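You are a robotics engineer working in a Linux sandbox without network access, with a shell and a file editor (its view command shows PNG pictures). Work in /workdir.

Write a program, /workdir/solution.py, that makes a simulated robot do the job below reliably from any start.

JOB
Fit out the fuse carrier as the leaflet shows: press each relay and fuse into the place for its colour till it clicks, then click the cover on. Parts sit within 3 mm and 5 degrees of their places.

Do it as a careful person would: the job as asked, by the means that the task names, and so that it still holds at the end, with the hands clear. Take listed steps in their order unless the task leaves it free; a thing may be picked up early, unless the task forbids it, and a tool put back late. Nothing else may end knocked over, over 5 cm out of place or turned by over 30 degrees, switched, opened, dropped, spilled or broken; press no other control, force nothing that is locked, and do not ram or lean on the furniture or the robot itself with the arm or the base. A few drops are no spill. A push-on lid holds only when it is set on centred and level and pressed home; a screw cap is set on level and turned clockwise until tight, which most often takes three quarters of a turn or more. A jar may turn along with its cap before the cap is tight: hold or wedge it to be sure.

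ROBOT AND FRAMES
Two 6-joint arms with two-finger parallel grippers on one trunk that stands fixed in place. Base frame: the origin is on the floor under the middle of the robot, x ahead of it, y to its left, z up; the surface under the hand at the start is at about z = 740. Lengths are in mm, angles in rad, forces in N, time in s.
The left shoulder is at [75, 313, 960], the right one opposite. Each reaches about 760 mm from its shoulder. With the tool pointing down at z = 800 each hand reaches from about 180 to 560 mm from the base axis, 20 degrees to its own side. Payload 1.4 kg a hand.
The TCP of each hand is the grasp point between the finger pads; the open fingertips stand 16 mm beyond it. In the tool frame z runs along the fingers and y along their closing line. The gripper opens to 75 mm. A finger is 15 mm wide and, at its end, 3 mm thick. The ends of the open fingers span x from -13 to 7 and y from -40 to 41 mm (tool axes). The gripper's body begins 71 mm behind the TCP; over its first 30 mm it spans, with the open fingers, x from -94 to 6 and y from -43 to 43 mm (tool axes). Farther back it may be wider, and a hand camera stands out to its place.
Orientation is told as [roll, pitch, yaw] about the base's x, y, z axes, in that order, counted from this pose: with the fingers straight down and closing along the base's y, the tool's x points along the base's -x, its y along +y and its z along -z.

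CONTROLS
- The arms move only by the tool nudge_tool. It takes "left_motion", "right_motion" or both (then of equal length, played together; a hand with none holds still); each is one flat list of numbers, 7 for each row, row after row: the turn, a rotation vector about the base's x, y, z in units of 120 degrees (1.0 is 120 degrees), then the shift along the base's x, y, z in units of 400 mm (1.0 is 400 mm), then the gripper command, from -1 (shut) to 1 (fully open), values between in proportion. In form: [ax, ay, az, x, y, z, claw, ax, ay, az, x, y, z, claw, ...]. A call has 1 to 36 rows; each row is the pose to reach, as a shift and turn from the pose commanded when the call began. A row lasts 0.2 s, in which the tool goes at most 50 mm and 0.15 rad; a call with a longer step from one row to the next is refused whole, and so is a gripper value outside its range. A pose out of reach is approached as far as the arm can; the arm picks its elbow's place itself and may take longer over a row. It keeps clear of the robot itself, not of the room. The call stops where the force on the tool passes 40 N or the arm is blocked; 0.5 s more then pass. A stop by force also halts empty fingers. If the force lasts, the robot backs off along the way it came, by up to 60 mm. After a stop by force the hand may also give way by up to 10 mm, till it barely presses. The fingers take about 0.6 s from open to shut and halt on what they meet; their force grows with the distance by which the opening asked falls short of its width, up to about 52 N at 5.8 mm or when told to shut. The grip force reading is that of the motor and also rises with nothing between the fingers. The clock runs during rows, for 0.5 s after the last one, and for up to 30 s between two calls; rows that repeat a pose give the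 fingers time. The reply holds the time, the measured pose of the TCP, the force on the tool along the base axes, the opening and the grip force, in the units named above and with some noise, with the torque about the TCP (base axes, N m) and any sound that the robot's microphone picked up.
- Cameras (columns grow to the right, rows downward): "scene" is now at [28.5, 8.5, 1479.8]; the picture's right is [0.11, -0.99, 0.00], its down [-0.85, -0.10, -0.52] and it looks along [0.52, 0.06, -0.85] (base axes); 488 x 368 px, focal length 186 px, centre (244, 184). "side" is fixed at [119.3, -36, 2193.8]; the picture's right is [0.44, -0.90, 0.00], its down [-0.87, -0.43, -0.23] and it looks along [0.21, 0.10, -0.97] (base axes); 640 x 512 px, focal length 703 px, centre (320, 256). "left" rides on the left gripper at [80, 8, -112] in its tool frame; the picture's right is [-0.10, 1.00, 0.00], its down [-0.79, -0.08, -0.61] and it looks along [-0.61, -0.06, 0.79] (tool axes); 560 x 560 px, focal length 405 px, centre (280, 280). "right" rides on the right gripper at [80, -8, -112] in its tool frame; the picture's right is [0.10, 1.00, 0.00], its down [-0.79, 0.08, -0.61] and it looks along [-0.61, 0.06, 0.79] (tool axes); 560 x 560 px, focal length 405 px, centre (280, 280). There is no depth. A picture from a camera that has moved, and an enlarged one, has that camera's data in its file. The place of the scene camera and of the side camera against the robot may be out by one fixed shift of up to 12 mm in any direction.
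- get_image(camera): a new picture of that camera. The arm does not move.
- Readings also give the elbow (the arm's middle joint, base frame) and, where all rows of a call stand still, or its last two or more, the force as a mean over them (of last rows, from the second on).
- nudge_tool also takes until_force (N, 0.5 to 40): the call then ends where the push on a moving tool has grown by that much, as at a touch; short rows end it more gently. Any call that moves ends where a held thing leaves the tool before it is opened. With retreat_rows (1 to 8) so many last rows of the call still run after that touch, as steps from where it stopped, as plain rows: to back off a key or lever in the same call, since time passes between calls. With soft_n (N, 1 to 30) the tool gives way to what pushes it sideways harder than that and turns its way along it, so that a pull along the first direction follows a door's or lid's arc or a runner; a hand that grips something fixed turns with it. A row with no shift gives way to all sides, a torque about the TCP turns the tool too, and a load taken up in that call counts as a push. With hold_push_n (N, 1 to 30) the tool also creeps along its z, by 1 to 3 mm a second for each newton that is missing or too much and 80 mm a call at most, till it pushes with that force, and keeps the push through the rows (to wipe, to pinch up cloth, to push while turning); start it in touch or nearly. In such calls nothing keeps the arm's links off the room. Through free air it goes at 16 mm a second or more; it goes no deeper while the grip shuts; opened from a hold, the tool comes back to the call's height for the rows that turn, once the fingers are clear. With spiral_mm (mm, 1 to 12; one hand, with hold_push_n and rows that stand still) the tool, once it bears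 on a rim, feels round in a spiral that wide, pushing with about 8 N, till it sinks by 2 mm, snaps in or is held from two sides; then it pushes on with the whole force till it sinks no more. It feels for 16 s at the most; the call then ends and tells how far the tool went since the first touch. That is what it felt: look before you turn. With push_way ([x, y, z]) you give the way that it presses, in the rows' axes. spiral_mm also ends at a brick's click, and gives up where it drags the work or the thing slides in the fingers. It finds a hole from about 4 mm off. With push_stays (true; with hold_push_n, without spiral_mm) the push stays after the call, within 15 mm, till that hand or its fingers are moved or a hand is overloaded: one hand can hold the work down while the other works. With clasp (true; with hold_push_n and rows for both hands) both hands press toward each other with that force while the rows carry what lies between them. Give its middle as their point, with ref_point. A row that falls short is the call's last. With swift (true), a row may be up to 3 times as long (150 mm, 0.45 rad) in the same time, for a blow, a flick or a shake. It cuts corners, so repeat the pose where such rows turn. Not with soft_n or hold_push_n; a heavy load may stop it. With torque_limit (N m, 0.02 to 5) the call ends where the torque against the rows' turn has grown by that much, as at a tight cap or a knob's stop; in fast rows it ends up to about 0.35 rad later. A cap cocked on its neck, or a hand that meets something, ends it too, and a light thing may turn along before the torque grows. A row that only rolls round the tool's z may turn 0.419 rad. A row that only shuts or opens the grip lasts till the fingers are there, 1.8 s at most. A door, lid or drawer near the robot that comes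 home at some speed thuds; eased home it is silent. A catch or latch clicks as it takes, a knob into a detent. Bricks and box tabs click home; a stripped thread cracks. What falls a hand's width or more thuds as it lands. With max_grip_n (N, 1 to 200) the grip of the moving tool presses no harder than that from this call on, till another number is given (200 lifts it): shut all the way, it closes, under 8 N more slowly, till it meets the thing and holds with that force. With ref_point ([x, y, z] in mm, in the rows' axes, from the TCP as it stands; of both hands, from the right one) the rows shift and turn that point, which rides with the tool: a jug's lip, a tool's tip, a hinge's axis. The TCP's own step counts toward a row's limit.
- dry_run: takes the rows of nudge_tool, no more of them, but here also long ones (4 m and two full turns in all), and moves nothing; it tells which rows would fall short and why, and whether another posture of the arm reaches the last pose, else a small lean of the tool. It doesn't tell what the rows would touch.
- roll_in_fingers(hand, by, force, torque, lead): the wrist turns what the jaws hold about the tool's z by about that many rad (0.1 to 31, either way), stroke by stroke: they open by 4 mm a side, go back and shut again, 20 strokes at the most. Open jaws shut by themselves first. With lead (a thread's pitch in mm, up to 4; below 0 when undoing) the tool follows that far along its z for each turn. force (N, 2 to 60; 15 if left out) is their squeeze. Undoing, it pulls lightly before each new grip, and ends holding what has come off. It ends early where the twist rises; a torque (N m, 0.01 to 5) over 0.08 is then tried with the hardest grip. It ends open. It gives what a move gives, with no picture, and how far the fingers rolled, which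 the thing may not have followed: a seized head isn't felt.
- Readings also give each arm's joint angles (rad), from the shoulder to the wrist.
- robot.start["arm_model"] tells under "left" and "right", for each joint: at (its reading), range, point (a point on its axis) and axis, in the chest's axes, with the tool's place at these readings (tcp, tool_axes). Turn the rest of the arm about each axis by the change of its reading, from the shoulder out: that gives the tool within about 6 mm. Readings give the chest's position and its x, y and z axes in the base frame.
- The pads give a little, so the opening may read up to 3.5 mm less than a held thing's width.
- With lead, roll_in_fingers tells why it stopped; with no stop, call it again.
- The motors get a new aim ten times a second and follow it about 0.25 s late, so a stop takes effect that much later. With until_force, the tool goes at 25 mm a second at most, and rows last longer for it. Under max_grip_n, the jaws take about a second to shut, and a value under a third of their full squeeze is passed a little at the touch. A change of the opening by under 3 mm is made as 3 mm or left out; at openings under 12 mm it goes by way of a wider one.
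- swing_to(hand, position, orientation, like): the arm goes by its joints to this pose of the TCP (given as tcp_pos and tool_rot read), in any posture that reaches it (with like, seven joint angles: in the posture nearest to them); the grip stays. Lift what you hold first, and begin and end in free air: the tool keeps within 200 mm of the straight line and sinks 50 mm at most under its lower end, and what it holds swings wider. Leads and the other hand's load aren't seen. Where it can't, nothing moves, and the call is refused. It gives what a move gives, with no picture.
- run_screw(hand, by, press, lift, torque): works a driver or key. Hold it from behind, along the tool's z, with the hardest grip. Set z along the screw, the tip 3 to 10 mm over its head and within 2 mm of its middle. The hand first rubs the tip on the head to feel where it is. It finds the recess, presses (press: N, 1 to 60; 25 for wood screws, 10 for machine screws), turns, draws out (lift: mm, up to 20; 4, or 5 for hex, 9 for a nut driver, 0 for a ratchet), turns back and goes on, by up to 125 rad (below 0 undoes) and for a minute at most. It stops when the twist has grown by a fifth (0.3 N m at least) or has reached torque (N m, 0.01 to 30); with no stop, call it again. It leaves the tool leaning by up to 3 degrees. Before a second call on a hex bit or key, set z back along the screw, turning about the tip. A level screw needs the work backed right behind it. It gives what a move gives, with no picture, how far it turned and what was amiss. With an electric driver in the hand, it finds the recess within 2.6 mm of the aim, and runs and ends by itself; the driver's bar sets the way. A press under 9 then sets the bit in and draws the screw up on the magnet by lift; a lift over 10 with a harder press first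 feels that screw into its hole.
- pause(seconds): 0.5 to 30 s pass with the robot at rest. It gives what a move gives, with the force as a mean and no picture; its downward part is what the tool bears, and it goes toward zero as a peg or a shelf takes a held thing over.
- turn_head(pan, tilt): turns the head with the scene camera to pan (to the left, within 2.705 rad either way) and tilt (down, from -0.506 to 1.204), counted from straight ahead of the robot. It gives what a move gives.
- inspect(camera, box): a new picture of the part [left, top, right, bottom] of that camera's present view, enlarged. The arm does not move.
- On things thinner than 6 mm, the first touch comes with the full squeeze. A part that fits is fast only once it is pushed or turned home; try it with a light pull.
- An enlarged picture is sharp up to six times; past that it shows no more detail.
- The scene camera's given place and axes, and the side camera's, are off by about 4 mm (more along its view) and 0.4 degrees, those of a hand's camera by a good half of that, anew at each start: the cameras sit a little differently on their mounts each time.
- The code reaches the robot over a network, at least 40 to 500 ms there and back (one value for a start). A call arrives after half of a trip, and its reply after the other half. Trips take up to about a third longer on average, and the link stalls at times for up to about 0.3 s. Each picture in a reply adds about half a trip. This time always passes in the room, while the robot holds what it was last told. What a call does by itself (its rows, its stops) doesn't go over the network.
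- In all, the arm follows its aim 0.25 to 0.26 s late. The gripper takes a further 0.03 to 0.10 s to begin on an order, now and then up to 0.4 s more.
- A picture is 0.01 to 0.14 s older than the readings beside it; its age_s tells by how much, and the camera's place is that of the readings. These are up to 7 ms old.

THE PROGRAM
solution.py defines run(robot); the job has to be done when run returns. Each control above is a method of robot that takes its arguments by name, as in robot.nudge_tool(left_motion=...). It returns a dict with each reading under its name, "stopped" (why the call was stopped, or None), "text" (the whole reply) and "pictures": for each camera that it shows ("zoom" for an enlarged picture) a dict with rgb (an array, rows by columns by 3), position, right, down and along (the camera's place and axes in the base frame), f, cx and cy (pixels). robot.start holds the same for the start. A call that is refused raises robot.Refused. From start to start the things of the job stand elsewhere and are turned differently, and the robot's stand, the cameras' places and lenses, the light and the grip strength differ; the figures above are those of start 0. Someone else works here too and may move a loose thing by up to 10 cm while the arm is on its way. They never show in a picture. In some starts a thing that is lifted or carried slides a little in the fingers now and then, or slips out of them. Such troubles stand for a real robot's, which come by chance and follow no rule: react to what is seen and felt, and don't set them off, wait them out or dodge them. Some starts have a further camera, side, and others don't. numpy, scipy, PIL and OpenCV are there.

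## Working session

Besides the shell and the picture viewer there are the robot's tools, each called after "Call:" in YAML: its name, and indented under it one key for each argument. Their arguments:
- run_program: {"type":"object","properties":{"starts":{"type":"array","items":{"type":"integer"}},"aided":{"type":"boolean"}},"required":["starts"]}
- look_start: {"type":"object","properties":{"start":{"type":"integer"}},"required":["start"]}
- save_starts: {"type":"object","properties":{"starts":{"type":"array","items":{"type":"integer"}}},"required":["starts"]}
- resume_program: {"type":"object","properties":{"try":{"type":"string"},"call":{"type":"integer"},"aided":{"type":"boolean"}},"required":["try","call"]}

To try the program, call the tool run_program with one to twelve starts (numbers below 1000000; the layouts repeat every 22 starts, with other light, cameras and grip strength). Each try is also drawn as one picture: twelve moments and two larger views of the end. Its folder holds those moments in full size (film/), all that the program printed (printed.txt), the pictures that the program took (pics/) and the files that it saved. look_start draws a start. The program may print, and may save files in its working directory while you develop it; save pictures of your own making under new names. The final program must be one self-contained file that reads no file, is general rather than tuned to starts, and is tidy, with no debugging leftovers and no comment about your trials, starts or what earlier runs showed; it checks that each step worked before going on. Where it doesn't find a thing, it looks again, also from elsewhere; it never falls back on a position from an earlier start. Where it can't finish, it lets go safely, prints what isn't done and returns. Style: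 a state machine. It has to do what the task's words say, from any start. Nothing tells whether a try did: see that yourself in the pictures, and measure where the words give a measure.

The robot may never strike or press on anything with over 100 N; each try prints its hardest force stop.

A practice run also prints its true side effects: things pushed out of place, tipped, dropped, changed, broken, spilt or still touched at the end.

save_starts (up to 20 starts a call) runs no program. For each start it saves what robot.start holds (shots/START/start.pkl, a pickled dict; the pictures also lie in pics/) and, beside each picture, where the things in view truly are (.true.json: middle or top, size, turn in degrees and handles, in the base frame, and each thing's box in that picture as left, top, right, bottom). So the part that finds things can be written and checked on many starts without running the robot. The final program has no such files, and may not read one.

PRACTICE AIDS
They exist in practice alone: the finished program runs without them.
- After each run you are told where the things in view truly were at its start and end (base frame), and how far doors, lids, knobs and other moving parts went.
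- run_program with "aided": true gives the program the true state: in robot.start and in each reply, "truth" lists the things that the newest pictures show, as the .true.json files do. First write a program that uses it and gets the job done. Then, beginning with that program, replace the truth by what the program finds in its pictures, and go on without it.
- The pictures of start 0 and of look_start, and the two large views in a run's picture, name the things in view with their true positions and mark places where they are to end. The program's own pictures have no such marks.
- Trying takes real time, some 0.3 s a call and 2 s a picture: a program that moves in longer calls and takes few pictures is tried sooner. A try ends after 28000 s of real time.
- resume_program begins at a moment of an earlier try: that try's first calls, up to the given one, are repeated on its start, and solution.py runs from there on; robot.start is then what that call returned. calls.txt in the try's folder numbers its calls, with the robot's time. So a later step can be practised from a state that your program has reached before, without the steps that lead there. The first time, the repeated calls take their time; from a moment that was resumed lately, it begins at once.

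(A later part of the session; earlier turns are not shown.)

```bash
cd /workdir && cat src/l_job.py
```

```text
# ------------------------------------------------------------------ the job

class State(Enum):
    FIND_CARRIER = auto()
    CALIBRATE = auto()
    READ_LEAFLET = auto()
    CHOOSE = auto()
    SEARCH = auto()
    APPROACH = auto()
    DRAG = auto()
    GRASP = auto()
    DECIDE = auto()
    HAND_OVER = auto()
    PUT_DOWN = auto()
    SET_IN = auto()
    PRESS = auto()
    CHECK = auto()
    PRESS_AGAIN = auto()
    RECOVER = auto()
    FINISH = auto()
    END = auto()


PARKED = np.array([1.2, -0.3, 1.9, 1.3, 0.0, 0.0])   # the left arm's joints; the right arm mirrors them
HEAD_POSES = [(0.0, 1.0), (0.45, 0.95), (-0.45, 0.95), (0.0, 0.75)]
PROBES = np.vstack([np.zeros((3, 3)), corners((-1.2, 1.2), (-1.2, 1.2), 0)])   # where a part is set down, in turn
PUSHES = (22.0, 32.0, 42.0)   # N
MOST_SETBACKS, MOST_STATES = 14, 1200   # for one socket, and for the whole job


class Job:
    """The state machine. Each state is the method of the same name, which returns the next state."""

    def __init__(self, robot):
        self.rig = Rig(robot)
        self.scene = self.planner = None
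        self.state = State.FIND_CARRIER
        self.head_turns = 0
        self.calibrated = False
        self.socket = None   # the place that is being filled
        self.thing = None    # the thing for it
        self.reach = None    # the hand's next planned pose on it
        self.seen = None     # the thing's pose as that hand's camera saw it
        self.early_setbacks = 0

    def run(self):
        for _ in range(MOST_STATES):
            trace("STATE", self.state.name, self.socket and self.socket.name)
            try:
                self.state = getattr(self, self.state.name.lower())()
            except Setback as setback:
                trace("SETBACK", setback)
                self.state = State.END if self.state is State.FINISH else State.RECOVER
            if self.state is State.END:
                break
        self.report()

    def report(self):
        if not (self.scene and self.scene.sockets):
            print("Not done: the carrier or the leaflet could not be made out, so nothing is fitted.")
        elif undone := [socket.name for socket in self.scene.sockets if not socket.home]:
            print("Not done:", ", ".join(undone))
        else:
            print("Done: all relays and fuses and the cover are home.")

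    # Moving and looking

    @property
    def holder(self):
        return next((arm for arm in self.rig.arms if arm.part), None)

    def travel(self, arm, joints):
        if stopped := self.rig.follow(arm, self.planner.path(arm, joints) if self.planner else [joints]):
            raise Setback(stopped)

    def glide(self, arm, tool, **options):
        if stopped := self.rig.glide(arm, tool, **options):
            raise Setback(stopped)

    def park(self, arm):
        joints = PARKED * (np.sign(arm.base[1]), 1, 1, 1, 1, 1)
        if np.abs(arm.joints - joints).max() > 0.06:
            self.travel(arm, joints)
        if arm.adrift:
            self.rig.anchor(arm)

    def let_go(self, arm, gap=5.0):
        self.rig.set_opening(arm, min(arm.spread + 2 * gap, FULL_OPENING))
        arm.part = arm.hold = None

    def blockers(self, camera):
        """The robot's own bulk, as far as it may hide things from a camera."""
        margin = 4.0 if self.calibrated else 30.0
        solids = [TRUNK[0].grown(margin)]
        for arm in self.rig.arms:
            solids += [s.grown(1.0) for s in arm.solids()[:5]] if arm.name == camera else [s.grown(margin) for s in arm.solids()]
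        return solids

    def look_at(self, camera, shape, frame, border):
        return self.rig.look(camera, (place(frame, shape.corners)[:, None] + border * COMPASS).reshape(-1, 3))

    def turn_head(self):
        self.rig.turn_head(*HEAD_POSES[self.head_turns % len(HEAD_POSES)])
        self.head_turns += 1

    def survey(self):
        for arm in self.rig.arms:
            self.park(arm)
        self.scene.overview = self.rig.panorama(np.vstack([WORK_AREA, (950, 0, TABLE_HEIGHT + 270)]), zoom=4)
        self.scene.update(self.scene.overview, self.blockers("scene"))

    def align_head(self):
        """Correct the head camera's pose so that it sees the carrier where it is known to be."""
        carrier = self.scene.carrier
        view = self.rig.look("scene", place(carrier, corners((-170, 170), (-100, 100), 0)))
        seated = [s.shape.body.at(carrier @ s.seat) for s in self.scene.sockets if s.filled]
        seen = fit_carrier(view, match_carrier(view, carrier, 30), spread_of(20, 0.01), seated)
        if seen is None:
            raise Setback("the head camera doesn't make out the carrier")
        self.rig.head_error = self.rig.head_error @ inverse(view.frame) @ carrier @ inverse(seen) @ view.frame

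    def sight_carrier(self, arm):
        """The carrier's pose as this hand's camera sees it now, or None."""
        view = self.rig.look(arm.name)
        blockers = self.blockers(arm.name) + self.scene.solids(opaque=True)[len(CARRIER_SOLIDS):]
        blockers += [piece.at(arm.tool @ arm.hold) for piece in arm.part.shape.opaque] if arm.part else []
        spread = spread_of(4, 0.01)
        seen = fit_carrier(view, self.scene.carrier, spread, blockers)
        if seen is None:
            seen = fit_carrier(view, match_carrier(view, self.scene.carrier, 12), spread, blockers)
        return seen

    def sight_seat(self, arm):
        """Measure the held part and its seat against each other; gives the seat's pose."""
        self.check_hold(arm)
        carrier = self.sight_carrier(arm)
        if self.socket.shape is COVER:   # only the head sees the whole of it
            carrier = self.scene.carrier if carrier is None else carrier
            frame = arm.tool @ arm.hold
            view = self.look_at("scene", COVER, frame, 15)
            view.frame = carrier @ inverse(self.scene.carrier) @ view.frame
            patch = Patch(view, place(frame, COVER.middle), COVER.radius + 15, "dark", self.blockers("scene"), 330)
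            fit = max((patch.refine(COVER, frame @ shift(start), spread_of((3, 3, 0.01), (1e-4, 1e-4, 0.02)), 3)
                       for start in corners((0, -3, 3), (0, -3, 3), 0)), key=lambda f: f.score)
            trace("  head sees cover", fit.support, fit.shown, offset_between(frame, fit.frame) / [1, 1, 1, DEG, DEG, DEG], to_twist(inverse(carrier) @ fit.frame))
            if fit.support > 0.4:
                arm.hold = inverse(arm.tool) @ fit.frame
        if carrier is None:
            raise Setback("the hand's camera doesn't make out the carrier")
        return carrier @ self.reach.frame

    def sight_socket(self):
        """The fits of the part in the socket, first in the hand's camera and then in the head's."""
        arm, socket, scene = self.reach.arm, self.socket, self.scene
        shape, seat = socket.shape, scene.carrier @ socket.seat
        for camera in (arm.name, "scene")[shape is COVER:]:
            if camera == "scene":
                self.park(arm)
            carrier = scene.carrier if camera == "scene" else self.sight_carrier(arm)
            if carrier is not None:
                view = self.look_at(camera, shape, carrier @ socket.seat, 14)
                view.frame = scene.carrier @ inverse(carrier) @ view.frame
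                others = [] if shape is COVER else scene.solids(socket, opaque=True)[len(CARRIER_SOLIDS):]
                patch = Patch(view, place(seat, shape.middle), shape.radius + 14, socket.colour, self.blockers(camera) + others, 250)
                spread = spread_of((0.05, 0.05, 3), 0.03) if camera == "scene" else spread_of((0.5, 0.5, 3), 0.04)
                yield max((patch.refine(shape, raised(seat, height), spread, 2.0) for height in (0, 3, 6, 9)), key=lambda f: f.score)

    def check_hold(self, arm):
        """See that the hand still holds its part, and measure how it sits in the fingers."""
        shape = arm.part.shape
        if not -5.0 < arm.width - arm.spread < 2.5:
            arm.part = arm.hold = None
            raise Setback("the part isn't in the fingers")
        view = self.look_at(arm.name, shape, arm.tool @ arm.hold, 8)
        tool = arm.tool
        patch = Patch(view, place(tool @ arm.hold, shape.middle), shape.radius + 8, arm.part.colour, self.blockers(arm.name), 220)
        spread = spread_of((3, 0.5, 0.02 if shape is COVER else 3), (0.012, 0.05, 0.012), tool @ TOWARD_FINGERTIPS)
        fit = patch.refine(shape, tool @ arm.hold, spread, 2.0)
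        if fit.support < 0.6:
            slides = [shift((x, 0, z + 8)) @ turn(1, angle * DEG) @ shift(-8 * EZ)
                      for x, z, angle in itertools.product((-3, 0, 3), (-3, 0, 3, 6), (-20, -10, 0, 10, 20))]
            starts = sorted((tool @ slide @ arm.hold for slide in slides), key=lambda f: -patch.judge(shape, f, 1.0).score)
            fit = max([fit] + [patch.refine(shape, start, spread, 2.0) for start in starts[:6]], key=lambda f: f.score)
        trace("  hold", arm.name, arm.width, fit.support, fit.fill, fit.shown, offset_between(arm.hold, inverse(tool) @ fit.frame) / [1, 1, 1, DEG, DEG, DEG])
        if fit.support < 0.3:
            raise Setback("the held part isn't made out")
        arm.hold = inverse(tool) @ fit.frame

    def close_on(self, arm, thing, frame):
        """Shut the fingers on a thing at this pose, which centres and squares it between them."""
        hold = inverse(arm.tool) @ frame
        self.rig.set_opening(arm, 0.0)
        face = hold[:3, np.abs(hold[1, :3]).argmax()]
        middle = place(hold, thing.shape.middle)
        square = from_twist(np.r_[0, 0, 0, np.cross(face * np.sign(face[1]), EY)])
        arm.part, arm.hold = thing, shift(middle * (1, 0, 1)) @ square @ shift(-middle) @ hold
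        if not -5.0 < arm.width - arm.spread < 2.5:
            arm.part = arm.hold = None
            raise Setback(f"the fingers shut to {arm.width:.0f} mm")

    def settle(self, arm, tool, tolerance, axis, tries=4):
        """Glide to a pose till the tool is within a tolerance of it, across an axis."""
        for _ in range(tries):
            self.glide(arm, tool)
            miss = place(arm.tool, FINGERTIP) - place(tool, FINGERTIP)
            trace("  settle", miss)
            if length(np.cross(miss, axis)) < tolerance and abs(miss @ axis) < 2.5 * tolerance:
                break

    def push_home(self, arm, tool, point):
        """Push straight down, harder each time, till the part clicks."""
        clicks = self.rig.clicks
        for force in PUSHES:
            stopped = self.rig.push(arm, tool, point, force)
            trace("  push", force, self.rig.clicks - clicks, offset_between(tool, arm.tool) / [1, 1, 1, DEG, DEG, DEG], arm.force)
            if self.rig.clicks > clicks or stopped:
                break
        self.socket.clicked |= self.rig.clicks > clicks

    # The states

    def find_carrier(self):
        rig = self.rig
        for arm in rig.arms:
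            self.park(arm)
        self.turn_head()
        rig.balance_on_table([rig.picture("scene")], TABLE_HEIGHT, [])
        for guess in carrier_guesses(rig.look("scene", corners((250, 800), (-480, 480), TABLE_HEIGHT)), TABLE_HEIGHT):
            view = rig.look("scene", place(guess, corners((-175, 175), (-105, 105), 0)))
            for half_turn in HALF_TURNS:
                seen = fit_carrier(view, match_carrier(view, guess @ half_turn, 40), spread_of(20, 0.02), rough=True)
                if seen is not None:
                    self.scene = Scene(shift((*seen[:2, 3], TABLE_HEIGHT + CARRIER_HEIGHT)) @ turn(2, heading(seen[:3, 0])))
                    self.planner = Planner(rig, self.scene)
                    self.align_head()
                    self.survey()
                    return State.CALIBRATE
        raise Setback("the carrier isn't in sight")

    def calibrate(self):
        rig, scene = self.rig, self.scene
        calibration = Calibration(rig.arms, scene.carrier)
        for arm in rig.arms:
            rig.set_opening(arm, FULL_OPENING)
            views, postures, sightings = [], [], calibration.sightings[arm.name]

            def liking(joints, sights):
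                if len(sightings) < 2:
                    return -3 * sights[:, 2] - abs(joints[:, 5] - (0.7, -0.7, 0.0)[len(views) % 3])
                return cdist(joints * (1, 1, 1, 1, 1.5, 0.7), np.array(postures) * (1, 1, 1, 1, 1.5, 0.7)).min(1) - 1.5 * sights[:, 2]

            while len(sightings) < 12:
                joints = self.planner.vantage(arm, calibration.carrier[:3, 3], (300, 380) if len(sightings) < 2 else (190, 300), liking)
                if joints is None or len(views) > 24:
                    raise Setback("too few views of the carrier")
                self.travel(arm, joints)
                view = rig.look(arm.name)
                views.append(view)
                postures.append(joints)
                rough = len(sightings) < 3
                guess = match_carrier(view, calibration.carrier, 60 if rough else 20)
                seen = fit_carrier(view, guess, spread_of(30, 0.2), rough=rough)
                if seen is not None:
                    calibration.add(arm, view, seen)
            tips = find_fingertips([view.rgb for view in views], views[0], arm.drawn_mount, arm.width)
            if tips is not None:
                trace("tips", place(arm.drawn_mount, tips), place(arm.mount, tips))
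                calibration.fingertips[arm.name] = tips
            rig.balance_on_table(views[3:], scene.table, scene.solids())
            self.park(arm)
        calibration.solve()
        trace("calibrated", calibration.carrier[:3, 3], [(a.errors[0] / DEG, a.errors[3, :3]) for a in rig.arms])
        self.calibration = calibration  # DEV
        scene.carrier_moved(calibration.carrier)
        self.align_head()
        self.calibrated = True
        return State.READ_LEAFLET

    def read_leaflet(self):
        scene = self.scene
        for leaflet in scene.all_of(LEAFLET):
            view = self.rig.look("scene", place(leaflet.frame @ PLAN_ON_LEAFLET, 1.5 * PLAN.corners))
            if colours := read_plan(view, leaflet.frame):
                scene.sockets = [Socket(f"K{k + 1}", RELAY, colours[k], shift(spot), 0) for k, spot in enumerate(RELAY_PLACES)]
                scene.sockets += [Socket(f"F{k + 1}", FUSE, colours[len(RELAY_PLACES) + k], shift(spot), 1 + k // 4)
                                  for k, spot in enumerate(FUSE_PLACES)]
                scene.sockets.append(Socket("cover", COVER, "dark", shift(COVER_SEAT * EZ), 3))
                return State.CHOOSE
        self.turn_head()
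        self.align_head()
        self.survey()
        raise Setback("the leaflet can't be read")

    def choose(self):
        """Take the next empty place in the leaflet's order, and the thing for it that is easiest to get."""
        scene = self.scene
        empty = [socket for socket in scene.sockets if not socket.home]
        if not empty:
            return State.FINISH
        self.survey()
        self.socket = socket = min(empty, key=lambda s: (s.step, s.setbacks // 4))
        things = scene.all_of(socket.shape, socket.colour)
        if not things:
            return State.SEARCH
        steps = self.planner.steps_to_go(socket)
        self.thing = min(things, key=lambda t: min(self.planner.pick(t, steps)[1], 9) + t.setbacks - 4 * t.support)
        return State.APPROACH

    def search(self):
        """Look with the hands' cameras where the head can't see."""
        scene, socket = self.scene, self.socket
        spots = list(place(scene.carrier, [(-90, 85, -35), (90, 85, -35), (0, 0, 0), (-170, 0, -35), (170, 0, -35)]))
        spots += [thing.middle + 40 * EX for thing in scene.things if thing.shape in RACKS + [COVER]]
        spots += list(corners((220, 420, 620), (-550, -200, 200, 550), scene.table))
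        for spot in spots:
            arm = min(self.rig.arms, key=lambda a: length(spot - a.base))
            self.park(self.rig.other(arm))
            joints = self.planner.vantage(arm, spot, (240, 380), lambda _, sights: -4 * sights[:, 2])
            if joints is not None:
                self.travel(arm, joints)
                scene.review(self.rig.look(arm.name), socket.colour, self.blockers(arm.name))
                if things := scene.all_of(socket.shape, socket.colour):
                    self.thing = things[0]
                    return State.APPROACH
        raise Setback(f"no {socket.colour} {socket.shape.name} is to be seen")

    def approach(self):
        """Bring a hand up to the thing and look at it from there, till plan and sight agree."""
        thing, scene, planner = self.thing, self.scene, self.planner
        steps = planner.steps_to_go(self.socket)
        for _ in range(4):
            self.reach = reach = planner.pick(thing, steps)[0] or planner.drag(thing, steps)
            if reach is None:
                raise Setback("the thing is out of reach")
            arm, tool = reach.arm, thing.frame @ reach.grip
            trace("  reach", arm.name, thing.colour, thing.middle, reach.opening, Grips(thing.shape, reach.grip[None]).angle / DEG)
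            self.park(self.rig.other(arm))
            arm.opening = reach.opening
            self.travel(arm, arm.joints_for(backed(tool)))
            view = self.look_at(arm.name, thing.shape, thing.frame, 22)
            fit = scene.examine(view, thing, self.blockers(arm.name))
            if fit is None:
                scene.things.remove(thing)
                scene.refuted.append(thing)
                scene.dismissed.clear()
                raise Setback("the thing isn't where it was")
            self.seen = min(fit.frame @ HALF_TURNS, key=lambda frame: length(offset_between(thing.frame, frame)[3:]))
            change = offset_between(tool, self.seen @ reach.grip)
            trace("  seen", fit.support, fit.fill, fit.shown, change / [1, 1, 1, DEG, DEG, DEG], place(self.seen, thing.shape.corners)[:, 2].min() - scene.table)
            thing.frame = scene.settled(thing.shape, self.seen, view)
            if length(change[:3]) < 7 and length(change[3:]) < 8 * DEG and joint_room(arm.joints_for(self.seen @ reach.grip)) > -0.06:
                return State.GRASP if reach.opening else State.DRAG
        raise Setback("the thing's pose stays unclear")

    def drag(self):
        arm, thing = self.reach.arm, self.thing
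        start = self.seen @ self.reach.grip
        move = (self.reach.frame - thing.frame)[:3, 3] * (1, 1, 0)
        self.glide(arm, raised(start, 8))
        self.glide(arm, raised(start, -1), free=False)
        self.glide(arm, raised(shift(move) @ start, -1), free=False, pace=5.0, force=3.0)
        self.glide(arm, raised(arm.tool, STANDOFF))
        thing.frame = shift(move) @ thing.frame
        self.socket.setbacks += 0.5
        return State.CHOOSE

    def grasp(self):
        arm, thing = self.reach.arm, self.thing
        tool = self.seen @ self.reach.grip
        self.settle(arm, backed(tool, 12 if thing.shape is FUSE else 20), 1.2, tool[:3, 2])
        self.glide(arm, tool, free=False)
        for _ in range(2):
            if (tool - arm.tool)[:3, 3] @ tool[:3, 2] > 1.2:
                self.glide(arm, backed(tool, -1.0), free=False)
        trace("  at grasp", offset_between(tool, arm.tool) / [1, 1, 1, DEG, DEG, DEG], arm.force)
        self.close_on(arm, thing, self.seen)
        self.scene.things.remove(thing)
        self.glide(arm, raised(backed(arm.tool, 5), 30))
        return State.DECIDE

    def decide(self):
        """With a thing in the hand: seat it, pass it to the other hand, or lay it down for a better grip."""
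        arm, planner, socket = self.holder, self.planner, self.socket
        self.check_hold(arm)
        held, grips = Grips(socket.shape, inverse(arm.hold)[None]), GRIPS[socket.shape]
        (cost,), (seat,) = planner.seatings(arm, held, socket)
        trace("  held", held.axis, held.angle / DEG, held.bite, place(held.tools[0], FINGERTIP), cost)
        if np.isfinite(cost):
            self.reach = Reach(arm, held.tools[0], 0.0, seat)
            return State.SET_IN
        if held.from_side[0] and socket.shape is not COVER:
            own, wanted = (planner.seatings(a, grips, socket)[0] for a in (arm, self.rig.other(arm)))
            if np.isinf(np.minimum(own, wanted)[grips.axis != held.axis[0]]).all():
                wanted = np.where(abs(grips.angle + 0.15) < 0.3, 1 - grips.bite, np.inf)   # to stand it on the table
            self.reach = planner.handover(arm, wanted)
            if self.reach:
                return State.HAND_OVER
        return State.PUT_DOWN

    def hand_over(self):
        giver, reach = self.holder, self.reach
        taker, part = reach.arm, giver.part
        self.park(taker)
        self.travel(giver, giver.joints_for(reach.frame @ inverse(giver.hold)))
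        taker.opening = reach.opening
        self.travel(taker, taker.joints_for(backed(reach.frame @ reach.grip)))
        planned = giver.hold
        self.check_hold(giver)
        slide = offset_between(planned, giver.hold)
        if length(slide[:3]) > 4 or length(slide[3:]) > 8 * DEG:
            raise Setback("the part has slid in the fingers")
        frame = giver.tool @ giver.hold
        for distance in (19, 0):
            view = self.look_at(taker.name, part.shape, frame, 12)
            patch = Patch(view, place(frame, part.shape.middle), part.shape.radius + 12, part.colour, self.blockers(taker.name))
            spread = spread_of(3, 0.015)
            fit = max(patch.refine(part.shape, frame, spread, 4), patch.search(part.shape, [frame], spread, level=False), key=lambda f: f.score)
            trace("  taker sees", fit.support, fit.fill, fit.shown, offset_between(frame, fit.frame) / [1, 1, 1, DEG, DEG, DEG])
            if fit.support < 0.35 or length((fit.frame - frame)[:3, 3]) > 12:
                raise Setback("the taking hand doesn't make out the part")
            frame = fit.frame
            tool = frame @ reach.grip
            self.settle(taker, backed(tool, distance), 1.2, tool[:3, 2], 3)
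        self.close_on(taker, part, frame)
        self.let_go(giver)
        self.glide(giver, backed(giver.tool, 45))
        self.park(giver)
        return State.DECIDE

    def put_down(self):
        arm = self.holder
        thing = self.thing = arm.part
        frame = self.planner.put_down(arm, self.planner.steps_to_go(self.socket))
        self.park(self.rig.other(arm))
        self.travel(arm, arm.joints_for(raised(frame @ inverse(arm.hold), STANDOFF)))
        self.glide(arm, raised(frame @ inverse(arm.hold), 10))
        self.glide(arm, raised(frame @ inverse(arm.hold), -3), free=False, pace=3.0)
        trace("  laid", offset_between(frame, arm.tool @ arm.hold) / [1, 1, 1, DEG, DEG, DEG], frame[:3, 3])
        thing.frame = frame
        self.let_go(arm, 6.0)
        self.scene.things.append(thing)
        self.glide(arm, backed(arm.tool))
        self.socket.setbacks += 0.5
        return State.APPROACH

    def set_in(self):
        """Bring the part over its place by sight and lower it till its blades or rim are in."""
        arm, socket = self.holder, self.socket
        entry, hover = socket.depth(socket.seat), 9 if socket.shape is COVER else 4
        self.park(self.rig.other(arm))
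        tool = self.scene.carrier @ self.reach.frame @ inverse(arm.hold)
        self.travel(arm, arm.joints_for(raised(tool, entry + 28 + 2 * hover)))
        self.glide(arm, raised(tool, entry + hover + 6))
        lead = np.zeros(3)
        for _ in range(4):
            self.seen = self.sight_seat(arm) @ shift(PROBES[socket.landings % len(PROBES)])
            socket.landings += 1
            tool = self.seen @ inverse(arm.hold)
            self.settle(arm, raised(tool, entry + hover), 1.0, EZ, 3)
            clicks = self.rig.clicks
            self.glide(arm, raised(shift(lead) @ tool, entry - 2.5), free=False, pace=1.5)
            miss = (arm.tool @ arm.hold - self.seen)[:3, 3]
            trace("  landed", entry - miss[2], miss, arm.force)
            if length(miss[:2]) < 2.5 and miss[2] > entry - 2.5:
                self.rig.push(arm, raised(tool, entry - 4.5), self.seen[:3, 3], 5.0)
                miss = (arm.tool @ arm.hold - self.seen)[:3, 3]
                trace("  borne", entry - miss[2], miss, arm.force)
            socket.clicked = self.rig.clicks > clicks
            if socket.clicked or miss[2] < entry - 2.5:
                return State.PRESS
            lead -= 0.5 * miss * (1, 1, 0)
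            self.glide(arm, raised(tool, entry + hover + 4))
        raise Setback("the part doesn't go in")

    def press(self):
        """Press the part home and let go; one that neither clicks nor stands in its place is lifted off again."""
        arm, socket = self.holder, self.socket
        self.push_home(arm, self.seen @ inverse(arm.hold), self.seen[:3, 3])
        if not socket.clicked:
            seat = self.sight_seat(arm)
            depth = socket.depth(socket.seat @ inverse(seat) @ arm.tool @ arm.hold)
            trace("  no click", depth)
            if depth < 2:
                raise Setback("the part has caught beside its place")
        self.let_go(arm, 4.0)
        socket.filled, socket.presses = True, 0
        self.glide(arm, backed(arm.tool))
        return State.CHECK

    def check(self):
        """See how the part sits in its place: with the hand's camera and, if that leaves a doubt, with the head's."""
        socket, scene = self.socket, self.scene
        seat, fits = scene.carrier @ socket.seat, []
        for fit in self.sight_socket():
            miss = offset_between(seat, fit.frame)
            trace("  sits", socket.name, socket.clicked, fit.support, fit.fill, fit.shown, miss / [1, 1, 1, DEG, DEG, DEG])
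            if fit.fill > 0.4 and (fit.support > 0.35 or socket.clicked):
                fits.append(fit)
                sunk = socket.depth(inverse(scene.carrier) @ fit.frame) > socket.depth(socket.seat) - 2
                socket.home = sunk and length(miss[:2]) < 2 and length(miss[3:]) < 4 * DEG and (socket.clicked or socket.presses > 1)
                if socket.home:
                    return State.CHOOSE
        if not fits:
            socket.filled = False
            raise Setback("the part isn't in its place")
        self.seen = max(fits, key=lambda fit: fit.support).frame
        if socket.presses < 3:
            return State.PRESS_AGAIN
        socket.filled = False
        self.thing = Thing(socket.shape, socket.colour, self.seen)
        scene.things.append(self.thing)
        return State.APPROACH

    def press_again(self):
        """Press a part that stands in its place, but not home, with the shut fingertips."""
        socket = self.socket
        socket.presses += 1
        socket.setbacks += 1
        if socket.setbacks > MOST_SETBACKS:
            return State.FINISH
        thing = Thing(socket.shape, socket.colour, self.seen)
        self.reach = reach = self.planner.touch(thing, [self.seen], self.scene.obstacles(socket))
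        if reach is None:
            raise Setback("the part's top is out of reach")
        arm, tool = reach.arm, self.seen @ reach.grip
        self.park(self.rig.other(arm))
        arm.opening = 0.0
        self.travel(arm, arm.joints_for(raised(tool, STANDOFF)))
        self.settle(arm, raised(tool, 9), 1.0, EZ)
        self.glide(arm, raised(tool, -2), free=False, pace=2.0)
        self.push_home(arm, tool, thing.middle)
        self.glide(arm, raised(tool, 20))
        self.rig.set_opening(arm, 50.0)
        return State.CHECK

    def recover(self):
        """After a setback: get the hands clear, and go on from what is then found."""
        if self.socket:
            self.socket.setbacks += 1
        else:
            self.early_setbacks += 1
        if self.thing:
            self.thing.setbacks += 1
        if (self.socket.setbacks if self.socket else 3 * self.early_setbacks) > MOST_SETBACKS:
            return State.FINISH
        if not self.calibrated:
            return State.FIND_CARRIER
        for arm in self.rig.arms:
            if arm.part and (self.rig.other(arm).part or arm.width < arm.spread - 5):
                self.let_go(arm)
            if arm.part and self.planner.room(arm, arm.joints, arm.width, self.scene.obstacles(), load_skin(arm)) < 10:
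                self.glide(arm, raised(arm.tool, 20))
            elif not arm.part and self.planner.room(arm, arm.joints, arm.width, self.scene.obstacles() + self.rig.other(arm).solids()) < 25:
                self.rig.set_opening(arm, min(max(arm.opening, arm.width + 8), FULL_OPENING))
                self.glide(arm, backed(arm.tool))
        if self.holder:
            return State.DECIDE if self.thing.setbacks % 3 else State.PUT_DOWN
        if self.socket and self.socket.filled and not self.socket.home:
            return State.CHECK
        return State.CHOOSE if self.scene.sockets else State.READ_LEAFLET

    def finish(self):
        if self.holder:
            self.put_down()
        for arm in self.rig.arms:
            self.park(arm)
        return State.END


def run(robot):
    Job(robot).run()
```

```bash
cd /workdir && cat src/k_planner.py src/g_hand.py
```

```text
# ----------------------------------------------------------------- planning

HALF_TURNS = np.array([np.eye(4), turn(2, np.pi)])   # every part fits either way round
STANDOFF = 32.0   # how far short of its goal a hand stops to look
SIDE_GRIP = (58 * DEG, 215 * DEG)   # grips that leave a part's top free for the other hand


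class Grips:
    """Ways to hold a thing, each as the tool's pose in the thing's frame."""

    def __init__(self, shape, tools):
        self.shape, self.tools = shape, tools
        self.axis = np.abs(tools[:, :3, 1]).argmax(1)   # along which the fingers close
        self.width = (shape.high - shape.low)[self.axis]
        self.angle = np.arctan2(tools[:, 2, 0], -tools[:, 2, 2])   # 0 straight from the top
        self.from_top = abs(self.angle) < 42 * DEG
        self.from_side = (self.angle - SIDE_GRIP[0]) % (2 * np.pi) < SIDE_GRIP[1] - SIDE_GRIP[0]
        pad = corners(np.arange(-9, 7.1, 1.0), 0, np.arange(1.5, 15.6, 1.0))
        pad = pad[FINGER[0].distance(pad + EY) < 0.01]
        self.bite = (shape.body.distance(place(tools, pad)) < 0).mean(1)   # the pad's share that bears

    @staticmethod
    def usual(shape):
        angles = np.arange(-60, 31, 6) if shape is COVER else np.arange(-180, 180, 7.5)
        depths = {FUSE: (3.2, 1.8, 0), RELAY: (1, -3), COVER: (6, 2)}[shape]
        quarter, angle, depth = grid(np.arange(4) * np.pi / 2, angles * DEG, depths)
        spot = shape.middle - vectors(z=2.5 * np.sin(angle) ** 2 * (shape is not COVER))
        return Grips(shape, turn(2, quarter) @ shift(spot) @ turn(1, angle) @ POINTING_DOWN
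                     @ shift(vectors(z=depth) - FINGERTIP))


GRIPS = {shape: Grips.usual(shape) for shape in (FUSE, RELAY, COVER)}
LOAD_SKIN = {shape: np.vstack([skin(piece, 30 if shape is COVER else 12) for piece in shape.pieces]) for shape in GRIPS}


def load_skin(arm):
    return place(arm.hold, LOAD_SKIN[arm.part.shape]) if arm.part else None


def backed(tool, distance=STANDOFF):
    return tool @ shift(-distance * EZ)


def raised(tool, height):
    return shift(height * EZ) @ tool


def awkwardness(joints):
    """A cost for postures near the joints' ends; infinite beyond them."""
    room = np.minimum(joints - JOINT_LOW, JOINT_HIGH - joints)
    return np.where(room.min(-1) > 0.015, np.exp(-np.maximum(room, 0) / (0.1, 0.1, 0.3, 0.1, 0.1, 0.1)).sum(-1), np.inf)


def cheapest(costs, surcharge, most=400, batch=16):
    """The index with the least cost once a slow surcharge is added, and that cost; None if there is none."""
    order = np.argsort(costs)[:min(most, np.isfinite(costs).sum())]
    best = None, np.inf
    for first in range(0, len(order), batch):
        chosen = order[first:first + batch]
        if costs[chosen[0]] > best[1] - 0.02:
            break
        totals = costs[chosen] + surcharge(chosen)
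        if totals.min() < best[1]:
            best = chosen[totals.argmin()], totals.min()
    return best


def crowding(room, ample=5.0):
    """A cost for little room; infinite for none."""
    return np.where(room > 0, np.maximum(1 - room / ample, 0) ** 2, np.inf)


@dataclass
class Reach:
    """A planned pose of one hand on a thing."""
    arm: Arm
    grip: np.ndarray   # the tool's pose in the thing's frame
    opening: float
    frame: np.ndarray = None   # where the thing is to be, if not where it is now


class Planner:
    """Finds grips, postures and paths that are in reach and clear of everything."""

    def __init__(self, rig, scene):
        self.rig, self.scene = rig, scene
        self.random = np.random.default_rng(0)

    def room(self, arm, joints, width, obstacles, load=None):
        """The room to spare between an arm and the obstacles, for each posture."""
        frames = arm.frames_at(joints)
        hand = arm.hand.skin(width)
        margins = np.minimum(0.07 * (FINGERTIP[2] - hand[:, 2]), 10) + 0.5
        rooms = [clearance(obstacles, place(frames[-1], hand)) - margins]
        rooms += [clearance(obstacles, place(frame, points)) - 8 for frame, points in zip(frames[2:], LINK_SKINS)]
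        if load is not None:
            rooms.append(clearance(obstacles, place(frames[-1], load)) - 1)
        return np.concatenate(rooms, -1).min(-1)

    def path(self, arm, goal):
        """A joint path through free air."""
        obstacles = self.scene.obstacles() + self.rig.other(arm).solids(loaded=True)

        def lifted(joints, height):
            tool = arm.tool_at(joints)
            inward = unit((arm.base - tool[:3, 3]) * (1, 1, 0))
            return np.clip(arm.joints_for(shift((EZ + 0.2 * inward) * height) @ tool), JOINT_LOW + 0.05, JOINT_HIGH - 0.05)

        def shortfall(stops):
            parts = [np.linspace(a, b, int(np.abs(b - a).max() / 0.05) + 2) for a, b in zip(stops, stops[1:])]
            joints = np.vstack(parts)
            room = self.room(arm, joints, arm.width, obstacles, load_skin(arm))
            way = np.r_[0, np.cumsum(length(np.diff(forward(arm.stand, joints)[:, :3, 3], axis=0)))]
            return (np.minimum(np.minimum(room[0] + 0.2 * way, room[-1] + 0.2 * (way[-1] - way)) - 4, 18) - room).max()

        ends = np.array([arm.joints, goal])
        routes = [[]] + [[lifted(end, height) for end, height in zip(ends, heights) if height]
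                         for heights in ((0, 60), (60, 0), (60, 60), (130, 130))]
        routes += [[lifted(ends[0], 60 * (k % 2)), ends.mean(0) + self.random.normal((0, -0.4, 0.2, 0, 0, 0), 0.3),
                    lifted(goal, 60 * (k // 2 % 2))] for k in range(24)]
        best = np.inf, None
        for route in routes:
            route = [np.clip(stop, JOINT_LOW + 0.02, JOINT_HIGH - 0.02) for stop in route] + [goal]
            best = min(best, (shortfall([arm.joints] + route), route), key=lambda pair: pair[0])
            if best[0] <= 0:
                break
        trace("  path", arm.name, len(best[1]), best[0])
        if best[0] > 10:
            raise Setback("no clear path")
        return best[1]

    def vantage(self, arm, point, distances, liking):
        """A posture in which the hand's camera sees a point past the fingers; `liking` rates joints and sight lines."""
        count = 1500
        yaw, pitch, roll = self.random.uniform((-2.0, -0.8, -0.7), (2.0, 0.6, 0.7), (count, 3)).T
        turned = turn(2, heading(point - arm.base) + yaw) @ turn(1, pitch) @ turn(0, roll) @ POINTING_DOWN
        sights = place(turned, unit(np.array([-0.33, 0, 0.95])))
        eyes = point - sights * self.random.uniform(*distances, (count, 1))
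        joints = arm.joints_for(shift(eyes - place(turned, arm.mount[:3, 3])) @ turned)
        obstacles = self.scene.obstacles() + self.rig.other(arm).solids()
        index, _ = cheapest(0.3 * awkwardness(joints) - liking(joints, sights),
                            lambda some: crowding(self.room(arm, joints[some], arm.width, obstacles) - 24))
        return None if index is None else joints[index]

    def seatings(self, arm, grips, socket):
        """For each grip, the cost of pressing the part home with it, and the seat's pose that goes with that."""
        seats = socket.seat @ HALF_TURNS
        costs = np.full((2, len(grips.tools)), np.inf)
        obstacles = self.scene.obstacles(socket) if socket.shape is not COVER else TRUNK + [
            solid for leaflet in self.scene.all_of(LEAFLET) for solid in leaflet.solids()]
        for seat, cost in zip(seats, costs):
            tools = self.scene.carrier @ seat @ grips.tools
            joints = arm.joints_for(tools)
            rough = (2 * awkwardness(joints) + awkwardness(arm.joints_for(raised(tools, 50))) + 1 - grips.bite
                     + grips.angle ** 2 + 0.3 * (grips.width > 50))
            for width in set(grips.width):
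                some = np.isfinite(rough) & grips.from_top & (grips.width == width) & (joints[:, 2] > ELBOW_BEND + 0.4)
                cost[some] = rough[some] + crowding(self.room(arm, joints[some], width + 8, obstacles))
        return costs.min(0), seats[costs.argmin(0)]

    def steps_to_go(self, socket):
        """For each arm and usual grip, about how many more holds it takes to seat the part."""
        grips = GRIPS[socket.shape]
        seatings = {arm: self.seatings(arm, grips, socket)[0] for arm in self.rig.arms}
        crosswise = {arm: np.array([costs[grips.axis != axis].min() for axis in (0, 1)])[grips.axis]
                     for arm, costs in seatings.items()}
        steps = {}
        for arm in self.rig.arms:
            taken = crosswise[self.rig.other(arm)]
            options = [0.3 * seatings[arm], np.where(np.isfinite(np.minimum(taken, crosswise[arm])), 3.0, 5.0)]
            if socket.shape is not COVER:
                options.append(np.where(grips.from_side, np.minimum(1 + 0.2 * taken, 3), np.inf)
                               + np.maximum(80 * DEG - abs(grips.angle), 0))
            if socket.shape is RELAY:
                options.append(np.where(grips.from_top, 2.5, np.inf))
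            steps[arm] = np.min(options, 0)
        return steps

    def pick(self, thing, steps, frame=None, most=400):
        """The best way to pick a thing up where it lies, or at a given pose, and its cost."""
        grips, frame = GRIPS[thing.shape], thing.frame if frame is None else frame
        obstacles = self.scene.obstacles(thing)
        ground = [obstacles.pop()] + thing.shape.solids(frame)[1:] * (thing.shape is COVER)
        tools = frame @ grips.tools
        best = None, np.inf
        for arm, gap in itertools.product(self.rig.arms, (6.0, 3.0)):
            joints, before = arm.joints_for(tools), arm.joints_for(backed(tools))

            def surcharge(some):
                out = np.zeros(len(some))
                for width in set(grips.width[some]):
                    same = grips.width[some] == width
                    at, off, opening = joints[some[same]], before[some[same]], width + 2 * gap
                    out[same] = (1.5 * crowding(self.room(arm, np.array([at, off]), opening, obstacles).min(0))
                                 + crowding(self.room(arm, at, opening, ground) + 0.5, 0.5))
                return out

            costs = (steps[arm] + 0.6 * (awkwardness(joints) + awkwardness(before)) + 0.4 * (gap < 5)
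                     + 0.2 / np.maximum(grips.bite, 1e-3) + 2 * (1 + tools[:, 2, 2]))
            costs[(grips.bite < 0.15) | (tools[:, 2, 2] > -0.45)] = np.inf
            index, cost = cheapest(np.where(costs < best[1], costs, np.inf), surcharge, most)
            if cost < best[1]:
                best = Reach(arm, grips.tools[index], grips.width[index] + 2 * gap), cost
        return best

    def put_down(self, arm, steps):
        """A free spot on the table for the held thing, from where it can be picked up best."""
        thing, grips = arm.part, GRIPS[arm.part.shape]
        shape, scene = thing.shape, self.scene
        spots = corners(np.arange(230, 700, 22), np.arange(-560, 561, 22), scene.table)
        ring = place(turn(2, np.arange(8) * np.pi / 4), 60 * EX)
        free = clearance(scene.solids(), spots + 3 * EZ, 80)
        keep = (free > min(shape.radius + 8, 65)) & scene.bare(spots) & (
            scene.bare(spots[:, None] + ring) | (clearance(scene.solids(), spots[:, None] + ring, 80) < 70)).all(1)
        if not keep.any():
            raise Setback("no free spot on the table")
        rests = np.array([rest @ half for rest in RESTS.get(shape, [np.eye(4)]) for half in HALF_TURNS])
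        rests = rests[(rests @ inverse(arm.hold))[:, 2, 2] < -0.45]
        count = 9000
        spot, rest = self.random.choice(np.flatnonzero(keep), count), self.random.choice(rests, count)
        frames = shape.resting(shift(spots[spot]) @ turn(2, self.random.uniform(0, 2 * np.pi, count)) @ rest
                               @ shift(-shape.middle), scene.table)
        tools = frames @ inverse(arm.hold)
        joints = arm.joints_for(tools)
        costs = (awkwardness(joints) + awkwardness(arm.joints_for(raised(tools, STANDOFF))) - free[spot] / 100
                 + length(spots[spot] - (350, 0, scene.table)) / 800)
        onward, live = np.full(count, 9.0), np.isfinite(costs) & ((shape is not FUSE) | (abs(rest[:, 2, 0]) > 0.9))
        for picker in self.rig.arms:
            square = (np.abs(np.sin(2 * grips.angle)) < 0.01) | (grips.angle < 0) & grips.from_top
            order = np.argsort(np.where(square, steps[picker] - 0.01 * grips.bite, np.inf))[:square.sum()]
            _, firsts = np.unique(grips.tools[order, :3, :3].round(2) + 0.0, axis=0, return_index=True)
            for index in order[firsts]:
                tools = frames @ grips.tools[index]
                some = live & (tools[:, 2, 2] < -0.75) & (onward > steps[picker][index])
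                onward[some] = np.minimum(onward[some], steps[picker][index] + awkwardness(picker.joints_for(tools[some])))
        solids = scene.solids()

        def surcharge(some):
            return (crowding(self.room(arm, joints[some], arm.width + 14, solids + TRUNK), 15)
                    + crowding(self.room(arm, joints[some], arm.width, scene.obstacles()[-1:]) + 3, 1)
                    + crowding(clearance(solids, place(frames[some], LOAD_SKIN[shape])).min(1) - 8, 25))

        index, cost = cheapest(costs + onward, surcharge, 3000, 64)
        trace("  put down", cost, onward[index or 0])
        if index is None:
            raise Setback("no free spot in reach")
        return frames[index]

    def handover(self, giver, wanted):
        """Where the other hand can take the held part with one of the usual grips, rated by `wanted`."""
        taker, shape = self.rig.other(giver), giver.part.shape
        grips, held = GRIPS[shape], Grips(shape, inverse(giver.hold)[None])
        giving = [solid for width in held.width[0] + np.array([0, 10]) for solid in giver.hand.solids(width, held.tools[0])]
        wanted = np.where(grips.axis != held.axis[0], wanted, np.inf)
        for index in np.flatnonzero(np.isfinite(wanted)):
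            tool, opening = grips.tools[index], grips.width[index] + 12
            leaving = place(np.array([backed(held.tools[0], d) for d in (0, 20, 45)]), giver.hand.skin(held.width[0]))
            gap = min(clearance(giving, place(np.array([tool, backed(tool)]), taker.hand.skin(opening))).min(),
                      clearance(taker.hand.solids(opening, tool), leaving).min())
            wanted[index] += 2 * crowding(gap, 6)
        count = 30000
        spots = self.random.uniform((260, -260, 60), (520, 260, 200), (count, 3)) + EZ * self.scene.table
        yaw, pitch, roll = self.random.uniform((-1.4, -1.5, -np.pi), (1.4, 0.3, np.pi), (count, 3)).T
        tools = (shift(spots) @ turn(2, heading(spots - giver.base) + yaw) @ turn(1, pitch) @ turn(2, roll)
                 @ POINTING_DOWN)
        gives, frames = giver.joints_for(tools), tools @ giver.hold
        base = (awkwardness(gives) + awkwardness(giver.joints_for(backed(tools, 45))) + (spots[:, 2] - self.scene.table) / 200
                + 1 - clearance(self.scene.tops(), spots * (1, 1, 0) + EZ * (self.scene.table + 2), 70) / 70)
        gives, frames, base = (a[np.isfinite(base)] for a in (gives, frames, base))
        obstacles = self.scene.obstacles()
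        best = None, np.inf
        for index in np.argsort(wanted)[:min(6, np.isfinite(wanted).sum())]:
            tools, opening = frames @ grips.tools[index], grips.width[index] + 12
            takes = taker.joints_for(np.array([tools, backed(tools)]))

            def surcharge(some):
                apart = [min(self.room(taker, takes[:, k], opening, giver.solids(gives[k])[-len(LINKS):]).min(),
                             self.room(giver, gives[k], giver.width, taker.solids(takes[0, k])[-len(LINKS):])) for k in some]
                return crowding(np.min([self.room(taker, takes[:, some], opening, obstacles).min(0), apart,
                                        self.room(giver, gives[some], giver.width, obstacles)], 0) - 10, 15)

            costs = wanted[index] + base + awkwardness(takes).sum(0)
            choice, cost = cheapest(np.where(costs < best[1], costs, np.inf), surcharge, 200)
            if cost < best[1]:
                best = Reach(taker, grips.tools[index], opening, frames[choice]), cost
        trace("  handover", best[1], np.sort(wanted)[:3])
        return best[0]

    def touch(self, thing, frames, obstacles):
        """How shut fingertips can bear on a thing's top at each of these poses."""
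        body = place(thing.frame, thing.shape.body.corners)
        heights = np.linspace(thing.middle[2], body[:, 2].max(), 60)
        column = vectors(*thing.middle[:2], heights)
        top = column[thing.shape.body.at(thing.frame).distance(column) < 0.01][-1]
        best = None, np.inf
        for arm in self.rig.arms:
            yaw, lean, roll = grid(np.arange(-20, 21, 20) * DEG, np.arange(0, 71, 4) * DEG, np.arange(-110, 111, 22) * DEG)
            turned = turn(2, heading(top - arm.base) + yaw) @ turn(1, -lean) @ turn(2, roll) @ POINTING_DOWN
            ends = place(turned, corners((-3, 6), (-2.5, 2.5), FINGERTIP[2]))
            bearing = np.exp(ends[..., 2:].min(1, keepdims=True) - ends[..., 2:])
            grips = inverse(thing.frame) @ shift(top - (ends * bearing).sum(1) / bearing.sum(1)) @ turned
            joints = arm.joints_for(np.array(frames)[:, None] @ grips)
            index, cost = cheapest(awkwardness(joints).sum(0) + lean ** 2 + 0.1 * abs(roll),
                                   lambda some: crowding(self.room(arm, joints[:, some], 0, obstacles).min(0) + 2))
            if cost < best[1]:
                best = Reach(arm, grips[index], 0.0, frames[-1]), cost
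        return best[0]

    def drag(self, thing, steps):
        """How to slide a thing under a fingertip to where it can be picked up, or at least nearer."""
        solids = self.scene.solids(thing)
        points = place(thing.frame, LOAD_SKIN[thing.shape])
        tight = min(clearance(solids, points).min() - 1.5, 2)
        way, far = grid(np.arange(24) * np.pi / 12, (25, 50, 90, 140))
        moves = vectors(far * np.cos(way), far * np.sin(way))
        swept = points + (np.linspace(0, 1, 12)[:, None, None] * moves)[..., None, :]
        gaps = clearance(solids, swept).min(-1)
        away = np.min([length((thing.middle + moves - arm.base)[:, :2]) for arm in self.rig.arms], 0)
        costs = np.maximum(away - 450, 0) / 100 + far / 200 - gaps[-1] / 20 + 3 * (gaps.min(0) < tight)
        fallback = None
        for index in np.argsort(costs)[:14]:
            frames = [shift(share * moves[index]) @ thing.frame for share in (0, 0.33, 0.67, 1)]
            reach = self.touch(thing, frames, self.scene.obstacles(thing))
            if reach and self.pick(thing, steps, frames[-1], 60)[0]:
                return reach
            fallback = fallback or reach
        return fallback
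# ---------------------------------------------------------- the hand's bulk

FINGER_CORNER = np.array([7.0, 0.0, 14.2])   # the fingertip's corner on the camera's side
FINGERTIP = np.array([1.5, 0.0, 16.0])       # the middle of the fingers' ends
TOWARD_FINGERTIPS = turn(1, -30 * DEG)       # axes whose z is the camera's line of sight to them


def slabs(*sections):
    """A body through rectangles across the tool, each given as z, x from, x to, y from, y to."""
    return Solid.around(np.vstack([corners((x0, x1), (y0, y1), z) for z, x0, x1, y0, y1 in sections]))


def skin(solid, spacing):
    """Points spread over a body's surface."""
    points = [solid.corners]
    for triangle in solid.corners[ConvexHull(solid.corners).simplices]:
        a, b = grid(*[np.linspace(0, 1, int(2 * cdist(triangle, triangle).max() / spacing) + 2)] * 2)
        points.append((np.column_stack([a, b, 1 - a - b]) @ triangle)[a + b < 1.001])
    points = np.vstack(points)
    kept = []
    while len(points):
        kept.append(points[0])
        points = points[length(points - points[0]) > spacing * (0.4 if len(kept) < len(solid.corners) else 0.8)]
    return np.array(kept)


FINGER = [slabs((16, -4, 7, 0, 3), (-4, -27, 7, 0, 7)),
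          slabs((-4, -27, 7, 0, 7), (-55, -94, 7, 0, 23), (-71, -94, 7, 0, 25))]
PALM = [slabs((-64, -94, 6, -45, 45), (-102, -94, 6, -45, 45)),
        slabs((-102, -78, -10, -34, 34), (-195, -78, -10, -34, 34))]
LINKS = [Solid.block(42, 45, -45, UPPER_ARM + 42), Solid.around(corners((-90, 35), (-38, 38), (-35, FOREARM + 35))),
         Solid.block(45, 36, -32, WRIST + 32)]
FINGER_SKIN = np.vstack([skin(FINGER[0], 6), skin(FINGER[1], 17)])
LINK_SKINS = [skin(link, 60) for link in LINKS[1:]]
OTHER_FINGER = np.diag([1.0, -1.0, 1.0, 1.0])


class Hand:
    """The gripper with its camera, in the tool frame."""

    def __init__(self, mount):
        camera = Solid.block(14, 14, -24, 4).at(mount)
        stick = Solid.around(np.vstack([CUBE * 5 + place(mount, -12 * EZ), CUBE * 5 + (-15, 0, -115)]))
        self.fixed = PALM + [camera, stick]
        self.fixed_skin = np.vstack([skin(solid, spacing) for solid, spacing in zip(self.fixed, (30, 40, 18, 20))])

    def solids(self, width, tool):
        return [piece.at(tool @ side @ shift(EY * width / 2)) for side in (np.eye(4), OTHER_FINGER)
                for piece in FINGER] + [solid.at(tool) for solid in self.fixed]

    def skin(self, width):
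        finger = FINGER_SKIN + EY * width / 2
        return np.vstack([finger, finger * (1, -1, 1), self.fixed_skin])
```

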